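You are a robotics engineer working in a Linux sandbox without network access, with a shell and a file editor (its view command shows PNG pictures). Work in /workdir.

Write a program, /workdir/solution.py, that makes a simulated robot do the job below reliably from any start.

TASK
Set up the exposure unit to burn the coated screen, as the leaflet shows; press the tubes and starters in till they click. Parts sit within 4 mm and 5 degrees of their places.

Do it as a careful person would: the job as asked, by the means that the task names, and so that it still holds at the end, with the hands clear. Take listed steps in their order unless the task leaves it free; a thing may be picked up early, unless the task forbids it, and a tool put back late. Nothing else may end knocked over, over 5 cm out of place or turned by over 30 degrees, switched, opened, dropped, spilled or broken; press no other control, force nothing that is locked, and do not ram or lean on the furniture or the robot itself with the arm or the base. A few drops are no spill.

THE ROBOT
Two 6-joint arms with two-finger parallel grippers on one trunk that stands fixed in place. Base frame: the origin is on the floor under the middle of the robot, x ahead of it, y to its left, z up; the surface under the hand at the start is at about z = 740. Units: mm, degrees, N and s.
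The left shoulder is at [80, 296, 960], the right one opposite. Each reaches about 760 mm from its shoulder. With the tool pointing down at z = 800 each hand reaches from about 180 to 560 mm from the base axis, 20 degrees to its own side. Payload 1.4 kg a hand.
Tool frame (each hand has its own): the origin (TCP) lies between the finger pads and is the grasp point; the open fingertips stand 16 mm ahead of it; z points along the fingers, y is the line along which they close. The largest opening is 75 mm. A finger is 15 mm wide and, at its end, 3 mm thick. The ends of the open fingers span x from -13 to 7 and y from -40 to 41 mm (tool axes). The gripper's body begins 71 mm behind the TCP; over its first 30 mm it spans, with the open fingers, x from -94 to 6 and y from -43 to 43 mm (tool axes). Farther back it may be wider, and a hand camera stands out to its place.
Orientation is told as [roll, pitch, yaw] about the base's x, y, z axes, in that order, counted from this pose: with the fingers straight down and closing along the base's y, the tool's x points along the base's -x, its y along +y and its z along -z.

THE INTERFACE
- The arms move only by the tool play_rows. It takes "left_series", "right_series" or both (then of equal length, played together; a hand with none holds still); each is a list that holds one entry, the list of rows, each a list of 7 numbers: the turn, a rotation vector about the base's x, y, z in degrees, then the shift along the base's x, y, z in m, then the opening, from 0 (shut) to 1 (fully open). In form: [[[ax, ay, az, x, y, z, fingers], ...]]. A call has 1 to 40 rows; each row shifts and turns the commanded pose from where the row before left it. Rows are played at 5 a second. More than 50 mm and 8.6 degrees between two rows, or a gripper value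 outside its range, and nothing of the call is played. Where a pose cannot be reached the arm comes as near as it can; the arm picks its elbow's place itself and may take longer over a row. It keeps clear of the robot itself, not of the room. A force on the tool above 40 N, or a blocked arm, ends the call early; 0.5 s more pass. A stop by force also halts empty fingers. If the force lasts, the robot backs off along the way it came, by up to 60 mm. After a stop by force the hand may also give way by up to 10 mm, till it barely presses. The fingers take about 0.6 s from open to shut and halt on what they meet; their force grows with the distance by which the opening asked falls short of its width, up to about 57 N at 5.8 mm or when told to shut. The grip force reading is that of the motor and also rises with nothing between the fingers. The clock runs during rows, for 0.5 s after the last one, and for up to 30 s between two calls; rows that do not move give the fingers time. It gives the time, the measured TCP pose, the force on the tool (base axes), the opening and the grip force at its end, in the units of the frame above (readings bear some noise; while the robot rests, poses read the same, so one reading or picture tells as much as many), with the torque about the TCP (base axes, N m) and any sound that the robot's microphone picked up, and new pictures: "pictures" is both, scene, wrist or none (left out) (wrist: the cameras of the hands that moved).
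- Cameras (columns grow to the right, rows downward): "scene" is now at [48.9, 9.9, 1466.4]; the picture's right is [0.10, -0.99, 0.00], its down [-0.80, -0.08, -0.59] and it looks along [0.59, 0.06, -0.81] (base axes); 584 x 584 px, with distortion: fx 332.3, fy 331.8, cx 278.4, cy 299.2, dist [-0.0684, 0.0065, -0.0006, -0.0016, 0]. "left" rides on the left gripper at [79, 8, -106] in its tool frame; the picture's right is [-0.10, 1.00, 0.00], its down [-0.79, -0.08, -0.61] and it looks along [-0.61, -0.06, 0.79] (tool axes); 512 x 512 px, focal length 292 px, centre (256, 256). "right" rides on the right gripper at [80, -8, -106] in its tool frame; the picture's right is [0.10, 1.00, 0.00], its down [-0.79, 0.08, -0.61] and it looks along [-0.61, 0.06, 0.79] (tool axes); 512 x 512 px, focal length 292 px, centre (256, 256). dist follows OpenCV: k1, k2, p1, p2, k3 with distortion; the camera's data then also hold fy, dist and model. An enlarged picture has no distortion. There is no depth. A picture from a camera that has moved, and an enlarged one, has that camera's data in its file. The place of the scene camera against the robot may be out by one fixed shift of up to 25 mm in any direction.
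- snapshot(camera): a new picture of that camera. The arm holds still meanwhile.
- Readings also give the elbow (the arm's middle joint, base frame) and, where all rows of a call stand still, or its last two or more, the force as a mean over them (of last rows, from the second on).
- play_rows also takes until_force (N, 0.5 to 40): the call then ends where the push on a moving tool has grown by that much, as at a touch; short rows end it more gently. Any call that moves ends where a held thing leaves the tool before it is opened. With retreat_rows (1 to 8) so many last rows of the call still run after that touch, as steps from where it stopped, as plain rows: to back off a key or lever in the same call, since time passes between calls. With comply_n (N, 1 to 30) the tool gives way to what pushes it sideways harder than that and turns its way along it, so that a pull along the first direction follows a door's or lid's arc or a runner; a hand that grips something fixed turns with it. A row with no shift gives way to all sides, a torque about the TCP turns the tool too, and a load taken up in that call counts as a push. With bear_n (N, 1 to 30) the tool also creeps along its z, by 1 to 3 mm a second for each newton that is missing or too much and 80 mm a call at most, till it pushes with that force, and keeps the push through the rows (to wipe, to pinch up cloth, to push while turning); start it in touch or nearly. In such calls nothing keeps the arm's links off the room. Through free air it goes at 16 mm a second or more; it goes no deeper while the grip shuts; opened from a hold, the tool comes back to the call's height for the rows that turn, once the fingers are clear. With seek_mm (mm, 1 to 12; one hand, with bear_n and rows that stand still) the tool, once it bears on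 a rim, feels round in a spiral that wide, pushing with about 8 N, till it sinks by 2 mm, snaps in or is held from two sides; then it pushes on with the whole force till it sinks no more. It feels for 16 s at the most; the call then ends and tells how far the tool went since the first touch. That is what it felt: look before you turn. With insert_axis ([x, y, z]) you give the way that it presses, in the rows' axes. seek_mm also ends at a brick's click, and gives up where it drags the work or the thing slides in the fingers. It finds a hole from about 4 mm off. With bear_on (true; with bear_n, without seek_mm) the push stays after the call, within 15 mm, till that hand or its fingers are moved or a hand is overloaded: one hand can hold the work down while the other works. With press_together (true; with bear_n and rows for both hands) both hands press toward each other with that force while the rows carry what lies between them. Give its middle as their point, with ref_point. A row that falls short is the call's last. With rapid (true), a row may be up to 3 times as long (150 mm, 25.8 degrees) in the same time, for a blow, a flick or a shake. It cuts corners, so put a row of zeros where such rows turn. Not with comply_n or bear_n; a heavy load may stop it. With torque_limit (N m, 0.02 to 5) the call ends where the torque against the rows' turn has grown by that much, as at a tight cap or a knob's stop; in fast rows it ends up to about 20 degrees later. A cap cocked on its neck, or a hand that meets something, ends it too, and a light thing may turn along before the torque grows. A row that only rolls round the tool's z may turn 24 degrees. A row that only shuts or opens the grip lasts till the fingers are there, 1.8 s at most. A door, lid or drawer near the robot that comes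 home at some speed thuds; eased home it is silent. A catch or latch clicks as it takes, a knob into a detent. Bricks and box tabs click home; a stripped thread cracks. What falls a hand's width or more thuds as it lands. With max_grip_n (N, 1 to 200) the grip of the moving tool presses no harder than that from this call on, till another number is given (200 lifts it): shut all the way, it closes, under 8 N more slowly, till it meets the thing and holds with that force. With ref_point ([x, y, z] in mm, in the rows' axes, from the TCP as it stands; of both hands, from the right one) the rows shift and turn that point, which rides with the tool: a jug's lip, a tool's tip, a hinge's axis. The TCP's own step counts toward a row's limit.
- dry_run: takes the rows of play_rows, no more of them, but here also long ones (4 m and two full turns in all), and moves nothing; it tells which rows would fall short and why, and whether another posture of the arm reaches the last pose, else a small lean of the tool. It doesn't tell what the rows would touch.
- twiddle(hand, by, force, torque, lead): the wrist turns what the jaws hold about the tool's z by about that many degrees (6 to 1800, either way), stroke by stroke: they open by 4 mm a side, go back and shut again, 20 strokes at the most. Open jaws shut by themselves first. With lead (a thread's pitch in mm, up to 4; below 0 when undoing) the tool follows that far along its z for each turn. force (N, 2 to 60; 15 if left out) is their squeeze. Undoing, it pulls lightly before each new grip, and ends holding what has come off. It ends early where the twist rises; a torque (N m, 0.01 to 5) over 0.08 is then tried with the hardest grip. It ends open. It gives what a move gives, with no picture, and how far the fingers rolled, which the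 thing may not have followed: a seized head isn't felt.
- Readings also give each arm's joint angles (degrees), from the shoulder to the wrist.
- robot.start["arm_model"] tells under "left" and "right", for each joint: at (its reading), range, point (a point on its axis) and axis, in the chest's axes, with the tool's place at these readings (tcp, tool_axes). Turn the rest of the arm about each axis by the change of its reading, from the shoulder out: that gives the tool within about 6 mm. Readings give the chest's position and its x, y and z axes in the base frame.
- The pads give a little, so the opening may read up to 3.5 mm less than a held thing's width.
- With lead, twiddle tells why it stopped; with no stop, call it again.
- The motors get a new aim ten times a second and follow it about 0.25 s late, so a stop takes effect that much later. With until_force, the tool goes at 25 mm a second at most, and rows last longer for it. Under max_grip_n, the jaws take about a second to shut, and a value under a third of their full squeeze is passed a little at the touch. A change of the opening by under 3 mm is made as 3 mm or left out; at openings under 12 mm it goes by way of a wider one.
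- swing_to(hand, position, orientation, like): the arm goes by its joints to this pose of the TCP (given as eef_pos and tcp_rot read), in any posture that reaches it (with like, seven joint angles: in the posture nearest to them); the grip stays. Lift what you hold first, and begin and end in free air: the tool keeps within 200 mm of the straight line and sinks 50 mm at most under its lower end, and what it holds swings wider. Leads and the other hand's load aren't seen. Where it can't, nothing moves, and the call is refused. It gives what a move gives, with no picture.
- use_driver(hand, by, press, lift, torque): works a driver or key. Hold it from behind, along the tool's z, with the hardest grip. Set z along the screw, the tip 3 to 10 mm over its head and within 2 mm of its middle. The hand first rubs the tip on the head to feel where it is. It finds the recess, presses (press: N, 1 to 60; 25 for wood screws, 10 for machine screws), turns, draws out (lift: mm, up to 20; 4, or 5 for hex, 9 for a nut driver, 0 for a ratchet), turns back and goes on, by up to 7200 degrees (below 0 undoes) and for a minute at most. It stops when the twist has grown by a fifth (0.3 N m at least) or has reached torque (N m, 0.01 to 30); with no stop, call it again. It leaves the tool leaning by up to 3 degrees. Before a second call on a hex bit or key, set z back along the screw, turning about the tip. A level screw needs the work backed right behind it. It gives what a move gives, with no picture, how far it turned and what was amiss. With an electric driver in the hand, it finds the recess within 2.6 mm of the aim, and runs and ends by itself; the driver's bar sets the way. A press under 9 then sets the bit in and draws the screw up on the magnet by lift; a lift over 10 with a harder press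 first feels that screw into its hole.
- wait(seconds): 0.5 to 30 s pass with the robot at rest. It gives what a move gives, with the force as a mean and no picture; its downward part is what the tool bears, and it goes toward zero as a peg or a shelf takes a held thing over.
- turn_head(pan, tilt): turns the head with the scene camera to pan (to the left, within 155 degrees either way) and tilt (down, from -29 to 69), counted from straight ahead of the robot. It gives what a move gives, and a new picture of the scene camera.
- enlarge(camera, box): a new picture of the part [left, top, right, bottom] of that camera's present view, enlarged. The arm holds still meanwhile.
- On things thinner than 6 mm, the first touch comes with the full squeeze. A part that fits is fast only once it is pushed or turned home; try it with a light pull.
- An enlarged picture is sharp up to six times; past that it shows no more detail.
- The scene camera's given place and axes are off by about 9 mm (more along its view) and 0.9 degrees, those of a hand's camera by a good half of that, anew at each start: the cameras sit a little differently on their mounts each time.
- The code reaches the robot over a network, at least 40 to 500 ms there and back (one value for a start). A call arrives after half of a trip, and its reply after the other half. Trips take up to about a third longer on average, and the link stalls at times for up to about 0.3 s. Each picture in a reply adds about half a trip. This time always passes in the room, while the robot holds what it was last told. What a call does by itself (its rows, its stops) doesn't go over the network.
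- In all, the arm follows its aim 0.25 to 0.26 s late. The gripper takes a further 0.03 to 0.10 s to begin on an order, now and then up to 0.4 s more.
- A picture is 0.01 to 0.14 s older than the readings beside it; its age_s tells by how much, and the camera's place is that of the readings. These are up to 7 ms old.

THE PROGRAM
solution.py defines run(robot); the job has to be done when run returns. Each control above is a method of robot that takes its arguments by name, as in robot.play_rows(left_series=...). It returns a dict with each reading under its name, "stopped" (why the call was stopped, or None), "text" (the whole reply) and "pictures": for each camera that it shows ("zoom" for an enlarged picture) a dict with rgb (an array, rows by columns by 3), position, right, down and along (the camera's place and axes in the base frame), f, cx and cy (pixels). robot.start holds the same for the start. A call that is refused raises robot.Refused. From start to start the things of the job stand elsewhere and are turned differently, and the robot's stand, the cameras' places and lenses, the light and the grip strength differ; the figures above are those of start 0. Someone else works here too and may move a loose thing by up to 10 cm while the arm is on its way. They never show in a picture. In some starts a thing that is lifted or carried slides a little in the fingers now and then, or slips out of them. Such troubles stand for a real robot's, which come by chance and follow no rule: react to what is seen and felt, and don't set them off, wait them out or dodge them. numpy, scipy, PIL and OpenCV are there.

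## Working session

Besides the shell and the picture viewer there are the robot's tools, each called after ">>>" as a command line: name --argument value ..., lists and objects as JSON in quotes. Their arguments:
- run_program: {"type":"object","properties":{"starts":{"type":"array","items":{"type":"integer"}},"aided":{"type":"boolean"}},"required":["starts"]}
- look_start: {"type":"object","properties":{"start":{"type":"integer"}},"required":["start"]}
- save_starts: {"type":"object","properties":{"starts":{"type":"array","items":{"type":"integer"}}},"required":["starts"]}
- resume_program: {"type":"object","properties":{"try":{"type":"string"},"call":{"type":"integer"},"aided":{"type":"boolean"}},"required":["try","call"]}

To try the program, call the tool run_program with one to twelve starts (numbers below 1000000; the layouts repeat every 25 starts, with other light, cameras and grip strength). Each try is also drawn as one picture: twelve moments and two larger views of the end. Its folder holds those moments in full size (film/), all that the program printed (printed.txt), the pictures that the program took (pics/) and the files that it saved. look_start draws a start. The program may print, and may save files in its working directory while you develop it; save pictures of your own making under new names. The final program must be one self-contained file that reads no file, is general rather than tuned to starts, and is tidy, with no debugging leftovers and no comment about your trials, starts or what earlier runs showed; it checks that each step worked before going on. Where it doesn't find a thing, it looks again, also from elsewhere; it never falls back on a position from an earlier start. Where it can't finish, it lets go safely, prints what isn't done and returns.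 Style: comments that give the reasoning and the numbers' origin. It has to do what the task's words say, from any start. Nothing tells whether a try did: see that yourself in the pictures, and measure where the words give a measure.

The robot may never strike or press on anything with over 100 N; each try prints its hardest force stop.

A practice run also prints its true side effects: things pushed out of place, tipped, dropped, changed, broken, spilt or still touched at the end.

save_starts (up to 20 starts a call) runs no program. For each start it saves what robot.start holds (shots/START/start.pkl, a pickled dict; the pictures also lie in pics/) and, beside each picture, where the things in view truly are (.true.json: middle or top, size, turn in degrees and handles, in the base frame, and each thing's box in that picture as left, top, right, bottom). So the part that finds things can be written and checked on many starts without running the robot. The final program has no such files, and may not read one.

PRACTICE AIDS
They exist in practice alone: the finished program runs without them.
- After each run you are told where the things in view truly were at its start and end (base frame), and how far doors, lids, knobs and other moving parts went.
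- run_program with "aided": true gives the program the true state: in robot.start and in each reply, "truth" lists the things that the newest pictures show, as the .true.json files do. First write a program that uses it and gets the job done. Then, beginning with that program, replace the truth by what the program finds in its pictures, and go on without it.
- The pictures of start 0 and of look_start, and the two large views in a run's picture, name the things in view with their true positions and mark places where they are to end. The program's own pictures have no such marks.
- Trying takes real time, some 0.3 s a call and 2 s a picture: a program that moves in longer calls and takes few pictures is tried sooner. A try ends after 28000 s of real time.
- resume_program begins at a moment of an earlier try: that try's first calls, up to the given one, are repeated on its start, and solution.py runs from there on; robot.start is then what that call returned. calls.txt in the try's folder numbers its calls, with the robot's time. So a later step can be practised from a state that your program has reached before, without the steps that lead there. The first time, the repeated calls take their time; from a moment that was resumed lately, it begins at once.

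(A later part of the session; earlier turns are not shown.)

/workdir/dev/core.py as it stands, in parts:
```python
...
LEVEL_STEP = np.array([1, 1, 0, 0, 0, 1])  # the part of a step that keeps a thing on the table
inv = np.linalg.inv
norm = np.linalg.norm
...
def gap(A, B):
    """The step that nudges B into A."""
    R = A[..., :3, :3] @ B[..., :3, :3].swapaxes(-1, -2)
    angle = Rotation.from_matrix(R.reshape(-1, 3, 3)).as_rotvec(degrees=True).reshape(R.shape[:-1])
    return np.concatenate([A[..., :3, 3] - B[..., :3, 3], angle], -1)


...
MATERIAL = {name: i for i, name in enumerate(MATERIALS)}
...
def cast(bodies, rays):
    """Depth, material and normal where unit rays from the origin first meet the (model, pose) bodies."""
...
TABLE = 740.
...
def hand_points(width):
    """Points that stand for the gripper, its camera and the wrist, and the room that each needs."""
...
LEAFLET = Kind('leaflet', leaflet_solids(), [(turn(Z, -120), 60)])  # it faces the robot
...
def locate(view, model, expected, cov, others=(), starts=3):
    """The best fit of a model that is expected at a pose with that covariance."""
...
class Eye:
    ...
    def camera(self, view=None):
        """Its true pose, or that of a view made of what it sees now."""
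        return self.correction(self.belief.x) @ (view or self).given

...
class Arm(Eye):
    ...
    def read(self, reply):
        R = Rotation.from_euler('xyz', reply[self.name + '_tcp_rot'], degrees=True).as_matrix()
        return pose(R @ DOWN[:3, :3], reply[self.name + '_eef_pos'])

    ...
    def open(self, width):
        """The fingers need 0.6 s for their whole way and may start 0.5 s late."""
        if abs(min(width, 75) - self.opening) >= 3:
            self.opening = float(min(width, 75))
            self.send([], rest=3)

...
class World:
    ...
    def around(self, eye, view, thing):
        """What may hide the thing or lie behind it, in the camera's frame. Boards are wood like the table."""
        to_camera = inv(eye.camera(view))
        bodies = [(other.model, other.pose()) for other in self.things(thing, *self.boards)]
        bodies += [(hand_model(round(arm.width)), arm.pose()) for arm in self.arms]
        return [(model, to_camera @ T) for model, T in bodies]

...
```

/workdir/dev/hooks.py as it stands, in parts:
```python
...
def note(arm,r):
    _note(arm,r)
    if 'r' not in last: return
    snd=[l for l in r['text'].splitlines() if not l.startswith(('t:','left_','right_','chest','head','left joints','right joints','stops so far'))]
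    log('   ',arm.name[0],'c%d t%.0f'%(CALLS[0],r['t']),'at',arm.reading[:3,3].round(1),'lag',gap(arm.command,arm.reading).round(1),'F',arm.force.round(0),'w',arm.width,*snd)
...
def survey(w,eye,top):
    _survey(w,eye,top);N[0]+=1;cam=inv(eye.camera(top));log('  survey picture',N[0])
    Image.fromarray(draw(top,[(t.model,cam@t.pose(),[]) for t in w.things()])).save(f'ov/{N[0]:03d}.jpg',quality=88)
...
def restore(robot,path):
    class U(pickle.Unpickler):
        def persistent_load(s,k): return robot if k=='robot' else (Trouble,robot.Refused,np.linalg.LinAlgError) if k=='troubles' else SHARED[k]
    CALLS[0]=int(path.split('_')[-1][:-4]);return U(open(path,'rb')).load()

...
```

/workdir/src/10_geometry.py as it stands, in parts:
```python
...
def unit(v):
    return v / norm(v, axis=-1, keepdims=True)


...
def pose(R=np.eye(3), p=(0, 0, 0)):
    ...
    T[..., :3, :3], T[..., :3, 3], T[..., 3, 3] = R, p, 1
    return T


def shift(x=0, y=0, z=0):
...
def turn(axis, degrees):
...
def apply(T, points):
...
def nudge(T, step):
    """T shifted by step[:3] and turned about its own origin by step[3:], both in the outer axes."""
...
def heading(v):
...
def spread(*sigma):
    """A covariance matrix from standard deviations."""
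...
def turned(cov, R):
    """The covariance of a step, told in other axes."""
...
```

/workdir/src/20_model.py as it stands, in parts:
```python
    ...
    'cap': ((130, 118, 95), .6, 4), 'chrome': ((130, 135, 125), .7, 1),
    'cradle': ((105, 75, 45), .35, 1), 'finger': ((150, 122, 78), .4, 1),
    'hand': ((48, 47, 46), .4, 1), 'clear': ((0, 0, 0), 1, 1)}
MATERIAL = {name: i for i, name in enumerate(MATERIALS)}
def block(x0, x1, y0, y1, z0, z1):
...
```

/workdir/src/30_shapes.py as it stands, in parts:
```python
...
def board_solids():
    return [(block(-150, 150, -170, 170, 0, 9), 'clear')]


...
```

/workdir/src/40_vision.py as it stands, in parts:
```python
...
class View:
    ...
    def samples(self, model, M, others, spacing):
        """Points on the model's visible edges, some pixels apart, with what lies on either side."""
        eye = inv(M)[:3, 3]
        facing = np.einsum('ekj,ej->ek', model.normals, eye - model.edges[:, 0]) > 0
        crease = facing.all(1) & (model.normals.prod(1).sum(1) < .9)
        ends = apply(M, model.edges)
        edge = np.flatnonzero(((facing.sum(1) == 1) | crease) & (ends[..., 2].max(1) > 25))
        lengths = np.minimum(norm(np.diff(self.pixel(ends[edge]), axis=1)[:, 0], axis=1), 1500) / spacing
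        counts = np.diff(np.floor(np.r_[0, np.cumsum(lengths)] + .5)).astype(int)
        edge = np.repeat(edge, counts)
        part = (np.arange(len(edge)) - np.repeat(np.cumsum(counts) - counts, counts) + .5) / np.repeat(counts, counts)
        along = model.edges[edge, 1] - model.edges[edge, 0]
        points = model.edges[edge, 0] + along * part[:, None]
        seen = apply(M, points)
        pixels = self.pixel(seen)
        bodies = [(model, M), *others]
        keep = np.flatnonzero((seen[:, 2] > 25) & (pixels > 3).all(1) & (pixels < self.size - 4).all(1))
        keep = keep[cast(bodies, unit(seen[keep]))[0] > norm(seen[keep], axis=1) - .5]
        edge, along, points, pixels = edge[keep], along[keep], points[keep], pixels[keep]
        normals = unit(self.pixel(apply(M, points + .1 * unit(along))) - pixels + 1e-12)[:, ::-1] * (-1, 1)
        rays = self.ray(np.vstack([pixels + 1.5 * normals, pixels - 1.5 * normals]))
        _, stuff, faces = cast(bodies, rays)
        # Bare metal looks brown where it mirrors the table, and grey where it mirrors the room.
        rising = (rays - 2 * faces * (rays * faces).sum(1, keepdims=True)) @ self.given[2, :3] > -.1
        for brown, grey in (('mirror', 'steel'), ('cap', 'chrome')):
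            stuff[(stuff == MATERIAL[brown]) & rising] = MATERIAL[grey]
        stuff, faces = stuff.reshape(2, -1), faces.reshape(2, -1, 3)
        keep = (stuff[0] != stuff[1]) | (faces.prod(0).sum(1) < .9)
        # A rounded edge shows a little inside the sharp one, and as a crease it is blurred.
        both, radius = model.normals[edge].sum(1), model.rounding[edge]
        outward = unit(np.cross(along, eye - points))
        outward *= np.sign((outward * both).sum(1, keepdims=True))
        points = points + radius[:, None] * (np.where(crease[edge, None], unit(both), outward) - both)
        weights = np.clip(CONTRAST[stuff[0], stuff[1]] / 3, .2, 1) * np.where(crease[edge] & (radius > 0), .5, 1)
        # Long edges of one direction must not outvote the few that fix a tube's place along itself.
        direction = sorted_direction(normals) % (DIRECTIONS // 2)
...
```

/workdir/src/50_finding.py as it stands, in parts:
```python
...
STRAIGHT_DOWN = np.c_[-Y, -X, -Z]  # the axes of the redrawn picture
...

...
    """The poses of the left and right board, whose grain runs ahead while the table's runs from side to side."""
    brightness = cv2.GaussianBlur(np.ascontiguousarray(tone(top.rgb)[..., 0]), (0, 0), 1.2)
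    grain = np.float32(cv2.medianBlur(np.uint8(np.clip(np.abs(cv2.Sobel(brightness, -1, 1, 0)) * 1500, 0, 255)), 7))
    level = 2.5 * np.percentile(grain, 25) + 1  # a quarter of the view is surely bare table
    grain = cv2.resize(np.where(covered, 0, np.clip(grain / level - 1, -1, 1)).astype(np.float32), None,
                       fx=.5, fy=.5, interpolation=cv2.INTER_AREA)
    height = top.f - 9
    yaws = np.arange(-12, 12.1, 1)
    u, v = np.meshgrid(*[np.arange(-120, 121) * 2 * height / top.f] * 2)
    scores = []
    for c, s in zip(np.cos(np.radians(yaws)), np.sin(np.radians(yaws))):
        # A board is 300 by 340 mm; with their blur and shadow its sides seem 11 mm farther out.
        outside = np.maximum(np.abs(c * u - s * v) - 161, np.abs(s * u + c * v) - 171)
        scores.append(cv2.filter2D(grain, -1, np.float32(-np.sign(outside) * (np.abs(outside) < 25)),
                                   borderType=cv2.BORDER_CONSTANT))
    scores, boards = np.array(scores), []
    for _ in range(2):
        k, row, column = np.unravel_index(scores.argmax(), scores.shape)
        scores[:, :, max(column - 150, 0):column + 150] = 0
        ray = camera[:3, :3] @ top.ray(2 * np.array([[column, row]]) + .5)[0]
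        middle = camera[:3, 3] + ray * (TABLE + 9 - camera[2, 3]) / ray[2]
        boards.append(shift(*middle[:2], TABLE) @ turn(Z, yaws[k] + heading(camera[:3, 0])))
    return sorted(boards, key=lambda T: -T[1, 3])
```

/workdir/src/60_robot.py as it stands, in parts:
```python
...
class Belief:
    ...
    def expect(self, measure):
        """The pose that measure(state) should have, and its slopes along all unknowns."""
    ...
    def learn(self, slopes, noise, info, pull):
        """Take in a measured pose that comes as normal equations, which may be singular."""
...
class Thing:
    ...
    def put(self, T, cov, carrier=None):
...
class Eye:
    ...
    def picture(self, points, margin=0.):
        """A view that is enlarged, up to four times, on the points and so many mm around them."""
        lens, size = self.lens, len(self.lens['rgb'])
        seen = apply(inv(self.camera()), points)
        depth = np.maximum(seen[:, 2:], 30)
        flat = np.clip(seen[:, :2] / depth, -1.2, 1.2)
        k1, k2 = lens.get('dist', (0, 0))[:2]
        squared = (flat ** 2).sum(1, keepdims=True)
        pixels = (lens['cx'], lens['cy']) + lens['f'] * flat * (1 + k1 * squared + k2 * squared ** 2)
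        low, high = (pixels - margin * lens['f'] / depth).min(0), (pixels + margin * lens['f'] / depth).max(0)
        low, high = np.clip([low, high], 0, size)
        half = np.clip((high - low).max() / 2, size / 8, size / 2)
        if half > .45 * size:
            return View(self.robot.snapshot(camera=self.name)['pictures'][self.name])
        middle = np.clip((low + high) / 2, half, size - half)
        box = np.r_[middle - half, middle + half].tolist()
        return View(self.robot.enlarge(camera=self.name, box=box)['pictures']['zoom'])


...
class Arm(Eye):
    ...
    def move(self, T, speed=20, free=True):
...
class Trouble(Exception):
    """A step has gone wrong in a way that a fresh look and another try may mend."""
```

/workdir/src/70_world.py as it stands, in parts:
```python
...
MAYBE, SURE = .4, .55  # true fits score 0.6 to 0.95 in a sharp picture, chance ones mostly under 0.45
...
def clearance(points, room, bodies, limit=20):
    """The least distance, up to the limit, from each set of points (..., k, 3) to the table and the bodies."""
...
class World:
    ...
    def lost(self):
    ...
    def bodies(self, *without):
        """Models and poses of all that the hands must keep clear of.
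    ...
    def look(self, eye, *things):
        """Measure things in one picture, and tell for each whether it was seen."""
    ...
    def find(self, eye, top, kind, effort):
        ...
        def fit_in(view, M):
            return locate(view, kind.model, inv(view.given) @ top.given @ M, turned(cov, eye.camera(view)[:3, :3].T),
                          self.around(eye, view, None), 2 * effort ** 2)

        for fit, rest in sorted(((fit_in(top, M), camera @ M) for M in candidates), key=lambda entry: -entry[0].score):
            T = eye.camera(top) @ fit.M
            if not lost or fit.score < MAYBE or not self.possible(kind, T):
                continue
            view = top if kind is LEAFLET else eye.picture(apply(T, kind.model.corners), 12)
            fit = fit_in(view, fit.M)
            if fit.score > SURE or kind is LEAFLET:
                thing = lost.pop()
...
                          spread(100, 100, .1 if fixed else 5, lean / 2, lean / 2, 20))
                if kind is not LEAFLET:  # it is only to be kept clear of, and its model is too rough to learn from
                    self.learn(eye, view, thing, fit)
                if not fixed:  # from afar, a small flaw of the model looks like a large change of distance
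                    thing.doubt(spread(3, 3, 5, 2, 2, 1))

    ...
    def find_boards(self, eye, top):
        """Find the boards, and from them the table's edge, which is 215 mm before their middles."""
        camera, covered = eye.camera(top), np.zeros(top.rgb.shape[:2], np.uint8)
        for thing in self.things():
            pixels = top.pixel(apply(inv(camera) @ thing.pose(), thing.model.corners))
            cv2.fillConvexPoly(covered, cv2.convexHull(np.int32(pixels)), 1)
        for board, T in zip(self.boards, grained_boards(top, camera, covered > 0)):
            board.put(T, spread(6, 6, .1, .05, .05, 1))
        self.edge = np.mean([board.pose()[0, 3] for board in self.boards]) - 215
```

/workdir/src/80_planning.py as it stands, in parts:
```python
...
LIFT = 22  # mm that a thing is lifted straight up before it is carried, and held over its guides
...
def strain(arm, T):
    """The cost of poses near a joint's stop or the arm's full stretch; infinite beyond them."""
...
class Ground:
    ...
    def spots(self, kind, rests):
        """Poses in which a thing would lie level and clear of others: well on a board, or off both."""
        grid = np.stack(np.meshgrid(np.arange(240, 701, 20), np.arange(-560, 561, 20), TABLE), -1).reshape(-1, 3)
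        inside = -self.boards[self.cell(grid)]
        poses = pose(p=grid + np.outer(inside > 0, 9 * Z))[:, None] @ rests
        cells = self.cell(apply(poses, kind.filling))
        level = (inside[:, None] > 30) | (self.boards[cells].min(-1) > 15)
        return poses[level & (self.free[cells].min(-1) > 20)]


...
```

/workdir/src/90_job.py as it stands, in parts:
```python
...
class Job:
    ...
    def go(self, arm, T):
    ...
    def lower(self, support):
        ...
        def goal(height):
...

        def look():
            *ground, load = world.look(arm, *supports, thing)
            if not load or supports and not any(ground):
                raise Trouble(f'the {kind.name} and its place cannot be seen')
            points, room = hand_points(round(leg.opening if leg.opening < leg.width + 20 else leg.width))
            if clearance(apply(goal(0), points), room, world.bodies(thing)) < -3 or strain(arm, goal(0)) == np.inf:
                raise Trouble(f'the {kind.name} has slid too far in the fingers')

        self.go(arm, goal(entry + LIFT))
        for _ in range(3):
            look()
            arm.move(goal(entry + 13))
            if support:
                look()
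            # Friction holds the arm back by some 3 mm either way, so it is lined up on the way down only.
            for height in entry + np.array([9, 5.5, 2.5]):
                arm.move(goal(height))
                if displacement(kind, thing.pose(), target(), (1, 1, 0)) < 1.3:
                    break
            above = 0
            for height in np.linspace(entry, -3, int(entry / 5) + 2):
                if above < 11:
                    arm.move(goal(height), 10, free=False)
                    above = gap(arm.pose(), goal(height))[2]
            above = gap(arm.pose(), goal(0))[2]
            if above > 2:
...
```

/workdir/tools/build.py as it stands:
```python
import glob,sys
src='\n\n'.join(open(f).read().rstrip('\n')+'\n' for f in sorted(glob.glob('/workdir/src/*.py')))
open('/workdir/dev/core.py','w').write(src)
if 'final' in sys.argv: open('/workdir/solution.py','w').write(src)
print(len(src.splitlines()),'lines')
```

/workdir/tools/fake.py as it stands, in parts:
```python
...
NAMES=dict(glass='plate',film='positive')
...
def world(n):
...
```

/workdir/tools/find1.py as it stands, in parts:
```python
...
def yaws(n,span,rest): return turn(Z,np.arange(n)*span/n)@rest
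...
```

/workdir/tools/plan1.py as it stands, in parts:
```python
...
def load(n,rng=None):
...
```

```bash
cd /workdir && cat > tools/brief.py <<'E'
import sys,re
for f in sys.argv[1:]:
    print('=====',f);o='';kind='';ctx=[];lastmiss=None;t=0
    for l in open(f+'/log.txt'):
        l=re.sub(' +',' ',l.strip());p=l.split()
        if not p: continue
        if p[0]=='>>':
            ctx.append(p[1])
            if p[1] in('carry','drag'):
                print(o);o='%s %s %s '%(p[-2],p[1][0],l[l.index('('):l.index(')')+1].replace('last=','').replace('lean ','').replace('True','T').replace('False','F'));kind=''
            if p[1] in('empty_hand','let_go','inspect'): o+={'empty_hand':' EMPTY','let_go':' |','inspect':' i'}[p[1]]
        elif p[0] in('<<','!!'):
            c=ctx.pop() if ctx else ''
            if p[0]=='!!' and p[2] not in o[-80:]: o+=' !!'+' '.join(p[2:])[:110]
        elif p[0].startswith('look'):
            if not kind and ctx and ctx[-1]=='grip': kind=p[2];o+=kind+' L'+p[0][4:]
            if p[3]=='False': o+=' ?%s%s'%(p[2][:3],p[0][4:])
        elif p[0]=='displacement' and ctx:
            if ctx[-1]=='lower': o+=' a'+p[1]
            elif ctx[-1]=='carry': o+=' D'+p[1]
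            elif ctx[-1]=='grip' and float(p[1])>3: o+=' m'+p[1]
        elif p[0]=='push': o+=' p%s(%s)'%(p[1],re.findall(r'-?\d+\.\d*',l[l.index('['):])[2])
        elif p[0]=='find' : o+=' [%s%s]'%(p[2][:4],'?' if 'None' in l else '')
        elif p[0]=='survey': o+=' S'+p[2]
        elif p[0] in 'lr':
            if 'heard' in l: o+=' '+l[l.index('heard')+7:].split()[0].upper()
            if 'stopped' in l: o+=' STOP(%s %s)'%(p[1],l[l.index('stopped'):][:90])
    print(o)
E
python tools/brief.py runs/016_start*
```

```text
===== runs/016_start0
 [case] [leaf?] [leaf] [glas] [film] [scre] [pad] [tube] [star] [weig] S1 i i i i i i i i i i i i ?sta17 ?sta18 [star] S19 i
c76 c (right 3.4 T 25) tube L21 a0.7 p6(3.3) p9(4.1) SNAP p12(4.9) |
c105 c (right 3.2 T 25) tube L26 a1.7 a3.7 a3.1 p6(2.6) p9(4.8) p12(5.6) p16(6.8) SNAP p20(8.6) |
c137 c (right 6.1 T 20) tube L31 a1.4 a1.4 a0.8 p6(2.6) p9(3.5) p12(4.1) SNAP p16(6.) |
c169 c (right 9.6 F 40) starter L36 a0.6 |
c192 c (left 0.9 T 0) starter L41 a1.9 a2.6 a1.4 p6(0.4) p9(0.4) SNAP p12(1.4) |
c222 c (right 11.5 F 0) starter L46 a0.6 |
c245 c (right 6.1 T 55) starter L51 a1.7 a0.2 p6(1.) p9(1.9) SNAP p12(4.) |
c274 c (right 15.5 F 5) starter L56 a1.2 |
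c296 c (left 9.9 F 45) starter L61 ?sta63 a1.3 | ?sta65 i ?sta66 ?sta67 [star] S68 i
c338 c (left 15.7 F 0) starter L70 a1.2 |
c361 c (right 10.3 F 45) starter L75 ?sta77 a1.2 |
c385 c (right 1.0 T 10) starter L80 a0.8 p6(1.) p9(1.7) p12(2.4) p16(3.2) SNAP p20(5.) |
c413 c (left 2.1 T 20) glass L85 a0.9 | D1.6
c438 c (right 6.4 T 30) film L91 a1.2 p4(1.8) | D1.6
c467 c (left 1.5 T 10) screen L97 a2.4 a1.6 a1.4 p4(-5.3) a0.5 p4(0.8) | D1.2
c507 c (right 4.1 T 40) pad L105 m3.8 m4.2 ?scr108 ?cas109 a2.6 a1.1 p4(-2.7) | D2.7
c536 c (left 1.1 T 5) weight L111 a0.8 | D0.9
c565 c (left 1.6 T 20) weight L117 a2.1 a0.4 p4(0.5) | D0.3
===== runs/016_start5
 [case] [leaf] [glas] [film] [scre] [pad] [tube] [star] [weig?] [weig?] S1 i i i i i i i i i i i [weig] S17 i
c76 c (right 1.8 T 18) tube L19 a1.8 a1.8 a0.9 p6(1.5) p9(2.1) p12(2.5) p16(3.4) SNAP p20(4.) |
c110 c (right 2.1 T 18) tube L24 a0.9 p6(1.6) p9(2.1) p12(2.9) p16(3.6) p20(4.2) SNAP p25(6.7) |
c141 c (right 3.7 T 0) tube L29 a1.3 a1.4 a2.2 p6(1.9) p9(2.5) p12(2.9) p16(3.3) SNAP p20(3.9) |
c173 c (right 9.6 F 40) starter L34 a0.4 |
c197 c (right 0.9 T 5) starter L39 m4.3 m4.6 a1.0 p6(-0.2) p9(0.1) p12(0.4) p16(1.2) SNAP p20(2.3) |
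c226 c (right 5.9 T 55) starter L44 ?sta48 !!Trouble('the starter and its place cannot be seen') EMPTY | i i
c257 c (right 6.2 T 55) starter L51 a1.8 a0.4 SNAP p4(0.6) |
c284 c (right 16.8 F 0) starter L56 a3.0 a1.5 a1.0 |
c309 c (right 9.8 F 45) starter L61 ?sta63 ?sta64 !!Trouble('the starter and its place cannot be seen') EMPTY | i i
c337 c (right 10.9 F 40) starter L67 ?sta69 a0.6 |
c360 c (right 1.1 T 10) starter L72 a0.2 p6(0.5) p9(0.9) p12(1.4) SNAP p16(2.6) |
c388 c (left 2.2 T 20) glass L77 a1.4 a0.9 p4(0.2) | D1.6
c416 c (right 5.6 T 30) film L83 a0.2 p4(1.) | D1.2
c445 c (left 2.3 T 20) screen L89 a0.9 | D1.6
c472 c (right 3.3 T 30) pad L95 a2.6 a1.3 | D1.0
c500 c (right 2.2 T 25) weight L101 m5.2 |
c505 c (right 2.3 T 25) weight L102 a0.6 | D2.0
c531 c (left 5.4 T 55) weight L108 ?wei112 !!Trouble('the weight and its place cannot be seen') EMPTY | i i
c565 c (left 9.9 F 15) weight L115 a1.1 |
c588 c (left 4.6 T 40) weight L120 ?wei122 a1.8 a1.6 a1.0 p4(-1.9) | D1.7
```

```bash
cd /workdir && python - <<'E'
import sys;sys.path.insert(0,'dev')
import os;os.chdir('/tmp');sys.path.insert(0,'/workdir/dev')
from hooks import *
class R: Refused=Exception
import glob
for f in ('/workdir/runs/016_start0/ck_76.pkl','/workdir/runs/016_start5/ck_76.pkl'):
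    j=restore(R,f);w=j.world
    print([(t.kind.name,t.pose()[:3,3].round(1),round(float(heading(t.pose()[:3,0])),1)) for t in (w.case,*w.boards)])
E
cd tools; (python find2.py 0 1 2 3 4 5 > /tmp/p1.txt 2>&1 & python find2.py 7 8 11 12 13 14 > /tmp/p2.txt 2>&1; wait); cat /tmp/p1.txt /tmp/p2.txt | cut -c1-90; python -c "
import json
print([t for t in json.load(open('/workdir/shots/0/pics/000_scene.true.json'))['things'] if 'board' in t['name']])"
```

```text
[('case', array([478.1,  79.7, 740. ]), -160.7), ('board', array([446.3, 395.7, 740. ]), -94.0), ('lamp board', array([ 450.5, -279.2,  740. ]), -92.0)]
[('case', array([462. , -52.3, 740. ]), -174.5), ('board', array([460.4, 325.7, 740. ]), -87.0), ('lamp board', array([ 471.3, -320.9,  740. ]), -90.0)]
Traceback (most recent call last):
  File "/workdir/tools/find2.py", line 4, in <module>
    t0=time.time();w=world(n);sc={};L=w.learn
                     ~~~~~^^^
  File "/workdir/tools/fake.py", line 11, in world
    for a in w.arms: a.note(r.L[0]['read'])
                     ~~~~~~^^^^^^^^^^^^^^^^
  File "/workdir/dev/core.py", line 915, in note
    self.snaps += 'snap' in reply['text'].partition('heard:')[2]
                            ~~~~~^^^^^^^^
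KeyError: 'text'
Traceback (most recent call last):
  File "/workdir/tools/find2.py", line 4, in <module>
    t0=time.time();w=world(n);sc={};L=w.learn
                     ~~~~~^^^
  File "/workdir/tools/fake.py", line 11, in world
    for a in w.arms: a.note(r.L[0]['read'])
                     ~~~~~~^^^^^^^^^^^^^^^^
  File "/workdir/dev/core.py", line 915, in note
    self.snaps += 'snap' in reply['text'].partition('heard:')[2]
                            ~~~~~^^^^^^^^
KeyError: 'text'
[{'name': 'lamp board', 'centre': [465.0, -268.0, 750.0], 'size': [300.0, 340.0, 21.0], 'yaw': -89.0, 'tilt': 0, 'foot_top_z': [740.0, 761.0], 'box': [349, 285, 491, 422]}, {'name': 'glass board', 'centre': [457.0, 415.0, 744.0], 'size': [300.0, 340.0, 9.0], 'yaw': -94.0, 'tilt': 0, 'foot_top_z': [740.0, 749.0], 'box': [53, 264, 216, 397]}]
```

View /workdir/runs/016_start0/ov/068.jpg

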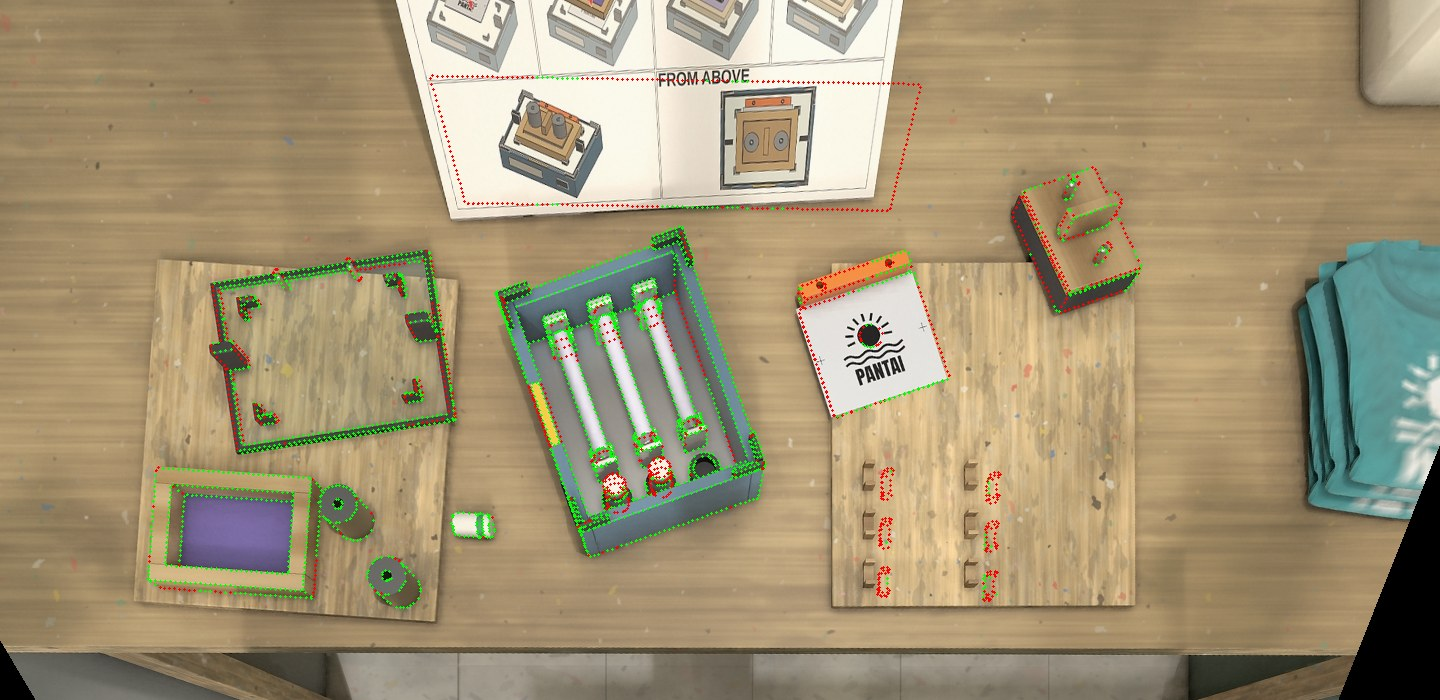

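```bash
cd /workdir && python - <<'E'
def sub(f,a,b):
    f='/workdir/'+f;s=open(f).read();assert s.count(a)==1,(f,a);open(f,'w').write(s.replace(a,b))
sub('tools/fake.py',"a.note(r.L[0]['read'])","a.note(dict(r.L[0]['read'],text=''))")
sub('src/20_model.py',"'cradle': ((105, 75, 45), .35, 1), 'finger': ((150, 122, 78), .4, 1),","'cradle': ((105, 75, 45), .35, 1), 'finger': ((150, 122, 78), .4, 1),\n    'board': ((160, 130, 80), .35, 1), 'room': ((110, 110, 105), 1, 6),")
sub('src/30_shapes.py',"return [(block(-150, 150, -170, 170, 0, 9), 'clear')]","return [(block(-150, 150, -170, 170, 0, 9), 'board')]")
E
python tools/build.py; cd tools; cat > board1.py <<'E'
from fake import *
ims=[]
for n in map(int,sys.argv[1:]):
    w=world(n);w.survey(w.head,w.top);cam=w.head.camera(w.top);o=[]
    # true frame from the parts
    A=[];B=[]
    for th in (w.case,*w.parts):
        if th.lost: continue
        c=apply(th.pose(),[(th.model.corners.min(0)+th.model.corners.max(0))/2])[0]
        t=min((t for t in w.truth if t['name'].endswith(NAMES.get(th.kind.name,th.kind.name))),key=lambda t:norm(t['centre']-c))
        if norm(t['centre']-c)<50: A.append(c[:2]);B.append(t['centre'][:2])
    H=cv2.estimateAffinePartial2D(np.array(A),np.array(B),method=cv2.LMEDS)[0];dy=np.degrees(np.arctan2(H[1,0],H[0,0]));items=[]
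    for b,name in zip(w.boards,('glass board','lamp board')):
        t=[t for t in w.truth if t['name']==name]
        if not t: continue
        t=t[0];err=lambda T:np.r_[H@np.r_[T[:2,3],1]-t['centre'][:2],heading(T[:3,0])+dy-t['yaw']].round()
        f=locate(w.top,b.model,inv(cam)@b.pose(),turned(spread(6,6,3,.3,.3,1.5),cam[:3,:3].T),w.around(w.head,w.top,b),6)
        o.append('%s -> %s %.2f'%(err(b.pose()),err(cam@f.M),f.score));items.append((b.model,f.M,w.around(w.head,w.top,b)))
    print(n,*o,sep='   ',flush=True)
E
(python board1.py 0 1 2 3 4 5 > /tmp/p1.txt 2>&1 & python board1.py 7 8 11 12 13 14 > /tmp/p2.txt 2>&1; wait); cat /tmp/p1.txt /tmp/p2.txt
```

```text
1695 lines
0   [-8. -6.  0.] -> [-5. -5.  0.] 0.65   [-9.  3. -1.] -> [-3.  5. -0.] 0.47
1   [ 4.  7. -2.] -> [ 2.  6. -0.] 0.71   [ 8. -1.  1.] -> [ 7. -1.  1.] 0.54
2   [ 3.  3. -1.] -> [3. 2. 0.] 0.79   [3. 2. 0.] -> [ 3.  1. -0.] 0.56
3   [-1.  0.  1.] -> [ 1. -0.  1.] 0.80   [-1.  2. -1.] -> [2. 1. 0.] 0.52
4   [ 1.  1. -0.] -> [ 1.  2. -0.] 0.83   [ 2.  2. -0.] -> [ 2. -2. -0.] 0.61
5   [-5. -5. -0.] -> [-0. -1. -0.] 0.78   [-8.  4. -1.] -> [-4.  6. -1.] 0.47
7   [ 9.  2. -1.] -> [ 4.  3. -0.] 0.88   [3. 1. 0.] -> [ 4. -3. -0.] 0.54
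8   [-3.  2. -0.] -> [ 0.  1. -0.] 0.59
11   [-1.  1.  0.] -> [ 2.  1. -0.] 0.80   [-0.  2.  0.] -> [ 2. -1.  0.] 0.63
12   [-7. -6.  0.] -> [-1. -2. -0.] 0.75   [-7.  4.  0.] -> [-6.  5. -0.] 0.42
13   [-20. -21.   1.] -> [-14. -13.   0.] 0.50   [-12.   9.  -2.] -> [-9.  9. -1.] 0.38
14   [-1.  5. -1.] -> [-0.  1. -1.] 0.54
```

```bash
cd /workdir && cat > tools/ed.py <<'E'
def sub(f,a,b):
    f='/workdir/'+f;s=open(f).read();assert s.count(a)==1,(f,s.count(a),a);open(f,'w').write(s.replace(a,b))
def between(f,a,z,b):
    f='/workdir/'+f;s=open(f).read();assert s.count(a)==1,(f,s.count(a),a);i=s.index(a);j=s.index(z,i) if z else len(s);open(f,'w').write(s[:i]+b+s[j:])
E
cd tools && python - <<'E'
from ed import *
sub('src/40_vision.py',"crease = facing.all(1) & (model.normals.prod(1).sum(1) < .9)","crease = facing.all(1) & (model.normals.prod(1).sum(1) < .75)  # a gentler one does not show")
sub('src/40_vision.py',"(faces.prod(0).sum(1) < .9)","(faces.prod(0).sum(1) < .75)")
sub('src/40_vision.py',"""        _, stuff, faces = cast(bodies, rays)
""","""        depth, stuff, faces = cast(bodies, rays)
        outward = rays @ self.given[:3, :3].T
        ground = self.given[:2, 3] + outward[:, :2] * (TABLE - self.given[2, 3]) / np.minimum(outward[:, 2:], -1e-6)
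        stuff[np.isinf(depth) & (np.abs(ground - (600, 0)) > (400, 750)).any(1)] = MATERIAL['room']
""")
sub('src/60_robot.py','''        half = np.clip((high - low).max() / 2, size / 8, size / 2)
''','''        least = max(size / 8, 56 * lens['f'] / depth.mean())  # no pixel finer than the models are true, 0.2 mm
        half = min(max((high - low).max() / 2, least), size / 2)
''')
sub('src/50_finding.py','def grained_boards(top, camera, covered):\n    """The poses of the left and right board, whose grain runs ahead while the table\'s runs from side to side."""',
 'def grained_boards(top, covered):\n    """The left and right board in an overhead view\'s frame. Their grain runs across the table\'s."""')
between('src/50_finding.py',"        ray = camera[:3, :3] @ top.ray",None,'''        middle = (2 * np.array([column, row]) + .5 - top.centre) * height / top.f
        boards.append(pose(STRAIGHT_DOWN.T, (*middle, height)) @ turn(Z, yaws[k] - 90) @ shift(z=-9))
    return sorted(boards, key=lambda M: M[0, 3])
''')
sub('src/70_world.py','''            view = top if kind is LEAFLET else eye.picture(apply(T, kind.model.corners), 12)
            fit = fit_in(view, fit.M)
            if fit.score > SURE or kind is LEAFLET:
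                thing = lost.pop()
                thing.put(nudge(rest, gap(eye.camera(view) @ fit.M, rest) * LEVEL_STEP),
                          spread(100, 100, .1 if fixed else 5, lean / 2, lean / 2, 20))
                if kind is not LEAFLET:  # it is only to be kept clear of, and its model is too rough to learn from
                    self.learn(eye, view, thing, fit)
''','''            if kind is LEAFLET:
                return self.pin(eye, top, self.leaflet, fit.M)
            view = eye.picture(apply(T, kind.model.corners), 12)
            fit = fit_in(view, fit.M)
            if fit.score > SURE:
                thing = lost.pop()
                thing.put(nudge(rest, gap(eye.camera(view) @ fit.M, rest) * LEVEL_STEP),
                          spread(100, 100, .1 if fixed else 5, lean / 2, lean / 2, 20))
                self.learn(eye, view, thing, fit)
''')
between('src/70_world.py',"        for board, T in zip(self.boards, grained_boards",None,'''        for board, M in zip(self.boards, grained_boards(top, covered > 0)):
            fit = locate(top, board.model, M, spread(6, 6, 3, .3, .3, 1.5), self.around(eye, top, board), 6)
            self.pin(eye, top, board, fit.M)
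        self.edge = np.mean([board.pose()[0, 3] for board in self.boards]) - 215

    def pin(self, eye, top, thing, M):
        """Put a roughly modelled thing on the table by its direction and yaw alone.

        That tells nothing about the camera, but lets the thing move along when the camera is corrected.
        """
        T, ray = eye.camera(top) @ M, unit(M[:3, 3])
        thing.put(shift(*T[:2, 3], TABLE) @ turn(Z, heading(T[:3, 0])), spread(300, 300, .1, .05, .05, 30))
        info = block_diag(np.eye(3) - np.outer(ray, ray), spread(0, 0, 1))
        expected, slopes = self.expect(eye, top, thing)
        self.belief.learn(slopes, spread(3, 3, 3, 1, 1, 1), info, info @ gap(M, expected))
''')
sub('src/80_planning.py',"level = (inside[:, None] > 30) | (self.boards[cells].min(-1) > 15)","level = (inside[:, None] > 35) | (self.boards[cells].min(-1) > 18)")
between('src/90_job.py',"        def look():","            # Friction holds",'''        self.go(arm, goal(entry + LIFT))
        for _ in range(3):
            seen = world.look(arm, *supports, thing)[:-1]
            arm.move(goal(entry + 13))
            if support and not any(seen + world.look(arm, *supports, thing)[:-1]):
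                raise Trouble(f'the place for the {kind.name} cannot be seen')
            points, room = hand_points(round(arm.width))
            if clearance(apply(goal(0), points), room, world.bodies(thing)) < -3 or strain(arm, goal(0)) == np.inf:
                raise Trouble(f'the {kind.name} has slid too far in the fingers')
''')
E
cd ..; python tools/build.py; cd tools; (python find2.py 0 1 2 3 4 5 > /tmp/p1.txt 2>&1 & python find2.py 7 8 11 12 13 14 > /tmp/p2.txt 2>&1; wait); cat /tmp/p1.txt /tmp/p2.txt | cut -c1-260
```

```text
1706 lines
0 26s [ -8.05 -14.54] cas87(0,0,0) boa0(-1,0,0) lam0(-2,5,-2) gla86(4,-4,-0) fil88(3,-5,-1) scr90(6,-8,-0) pad60(6,-8,0) tub89(5,-13) tub87(4,-11) tub90(3,-9) sta85(1,-6) sta87(2,-8) sta85(5,-9) wei90(6,-8) wei88(7,-9) lea 0
1 25s [ 2.37 21.1 ] cas80(0,1,1) boa0(-6,6,-1) lam0(6,-5,1) gla86(8,10,0) fil81(4,10,0) scr93(9,10,-0) pad72(10,18,1) tub88(5,11) tub85(5,12) tub86(5,11) sta80(15,24) sta87(7,15) sta86(4,14) wei88(10,15) wei92(9,14) lea 0
2 27s [ -2.41 -16.79] cas85(0,1,-1) boa0(-2,6,0) lam0(0,-1,-1) gla86(2,6,-0) fil86(5,7,-1) scr89(1,8,-0) pad72(6,7,-0) tub90(6,6) tub90(6,6) tub88(6,6) sta90(9,11) sta88(10,11) sta88(9,11) wei92(3,10) wei93(4,10) lea 0
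3 26s [-13.97  -5.19] cas85(0,1,0) boa0(-1,-1,0) lam0(5,-2,0) gla85(2,1,-0) fil87(0,3,0) scr90(1,-1,0) pad65(1,6,0) tub85(3,-0) tub88(1,4) tub90(1,3) sta82(2,7) sta81(10,16) sta83(2,7) wei89(0,0) wei90(1,0) lea 0
4 28s [18.39  8.16] cas85(0,1,2) boa0(-12,2,1) lam0(9,-1,1) gla85(13,4,1) fil84(4,6,1) scr93(12,2,1) pad73(7,7,1) tub87(4,2) tub89(4,3) tub92(6,6) sta87(6,9) sta88(5,8) sta84(4,10) wei87(10,9) wei92(10,4) lea 0
5 29s [3.11 9.47] cas86(0,0,1) boa0(-6,-4,1) lam0(4,6,1) gla89(6,-0,1) fil84(9,-9,1) scr90(6,-2,1) pad56(20,-14,1) tub85(11,-13) tub87(14,-12) tub84(10,-12) sta89(10,-6) sta85(11,-11) sta83(16,-15) wei92(7,2) wei88(3,-3) lea 0
7 27s [ -4.42 -20.44] cas77(0,1,-1) boa0(7,6,-1) lam0(3,-6,-0) gla86(4,8,-0) fil85(6,7,-1) scr93(2,8,-1) pad66(16,17,-1) tub83(6,7) tub87(6,7) tub82(7,8) sta81(16,17) sta84(14,16) sta81(11,13) wei88(4,12) wei87(6,12) lea 0
8 27s [ -6.25 -13.57] cas86(0,1,1) boa0(-11,719,-1) lam0(2,1,0) gla83(6,5,0) fil87(1,3,0) scr90(7,4,-0) pad74(1,3,0) tub90(2,-2) tub93(2,-0) tub91(2,-2) sta84(0,3) sta90(2,3) sta85(2,5) wei89(7,6) wei92(6,6) lea 0
11 26s [-0.84 -5.83] cas81(0,1,-0) boa0(4,5,-1) lam0(1,-2,-0) gla87(3,6,-1) fil86(4,5,-0) scr93(2,4,-1) pad70(7,6,-1) tub89(3,3) tub82(3,2) tub85(4,2) sta82(12,13) sta83(8,10) sta81(10,11) wei89(4,7) wei90(3,6) lea 0
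12 26s [-6.63  9.75] cas82(0,0,-1) boa0(4,-3,0) lam0(-2,5,-0) gla83(6,-1,-1) fil84(2,-4,-1) scr89(7,-2,-0) pad67(16,-17,-0) tub89(5,-10) tub86(6,-12) tub91(7,-13) sta83(2,-7) sta81(5,-9) sta82(3,-10) wei88(6,-4) wei90(7,-4) lea 0
13 27s [-11.62  15.68] cas84(0,0,1) boa0(-11,-9,1) lam0(5,6,0) gla76(3,-6,1) fil85(10,-8,1) scr67(23,-33,0) pad63(27,-23,1) tub88(16,-19) tub86(18,-21) tub86(15,-18) sta75(16,-14) sta85(16,-14) sta90(15,-13) wei76(5,-12) wei67(13,-23) lea 0
14 30s [ 4.07 -2.36] cas80(0,1,0) boa0(2,674,-1) lam0(3,2,1) gla87(8,2,1) fil86(2,2,0) scr92(7,1,1) pad72(4,4,0) tub86(4,-3) tub89(2,0) tub92(7,-2) sta82(1,4) sta85(3,10) sta88(3,4) wei84(5,3) wei91(6,3) lea 0
```

```bash
cd /workdir && ls && ls src tools dev && wc -l src/*.py && cat solution.py && ls runs | tail -10
```

```text
dev
pics
runs
shots
solution.py
src
start0
tools
v
dev:
__pycache__
armdata.pkl
case_cal.pkl
core.py
dbg.py
ex.py
full.py
hooks.py
kin.py
pm.py
vis.py
w0.pkl
w1.pkl
w11.pkl
w12.pkl
w13.pkl
w14.pkl
w2.pkl
w3.pkl
w4.pkl
w5.pkl
w7.pkl
w8.pkl

src:
10_geometry.py
20_model.py
30_shapes.py
35_kinds.py
40_vision.py
50_finding.py
60_robot.py
70_world.py
80_planning.py
90_job.py

tools:
arm1.py
arm2.py
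arm3.py
arm4.py
board1.py
body.py
brief.py
build.py
cal.py
cal1.py
cal2.py
ed.py
fake.py
film1.py
find1.py
find2.py
fing.py
g2.py
g3.py
g4.py
g5.py
grain.py
grid.py
lay.py
map.py
mont.py
plan1.py
reach.py
rect.py
rect2.py
scores.py
showlog.py
stiff.py
top.py
w1.py
why.py
  118 src/10_geometry.py
   91 src/20_model.py
  133 src/30_shapes.py
   82 src/35_kinds.py
  223 src/40_vision.py
   91 src/50_finding.py
  237 src/60_robot.py
  202 src/70_world.py
  238 src/80_planning.py
  273 src/90_job.py
 1688 total
import sys
sys.path.insert(0,'/workdir/dev')
from hooks import *
def run(robot):
    core.run(Counted(robot))
008_start8
009_start0
010_start0
011_start0
012_start0
013_start0
014_start8
015_start0
016_start0
016_start5
```

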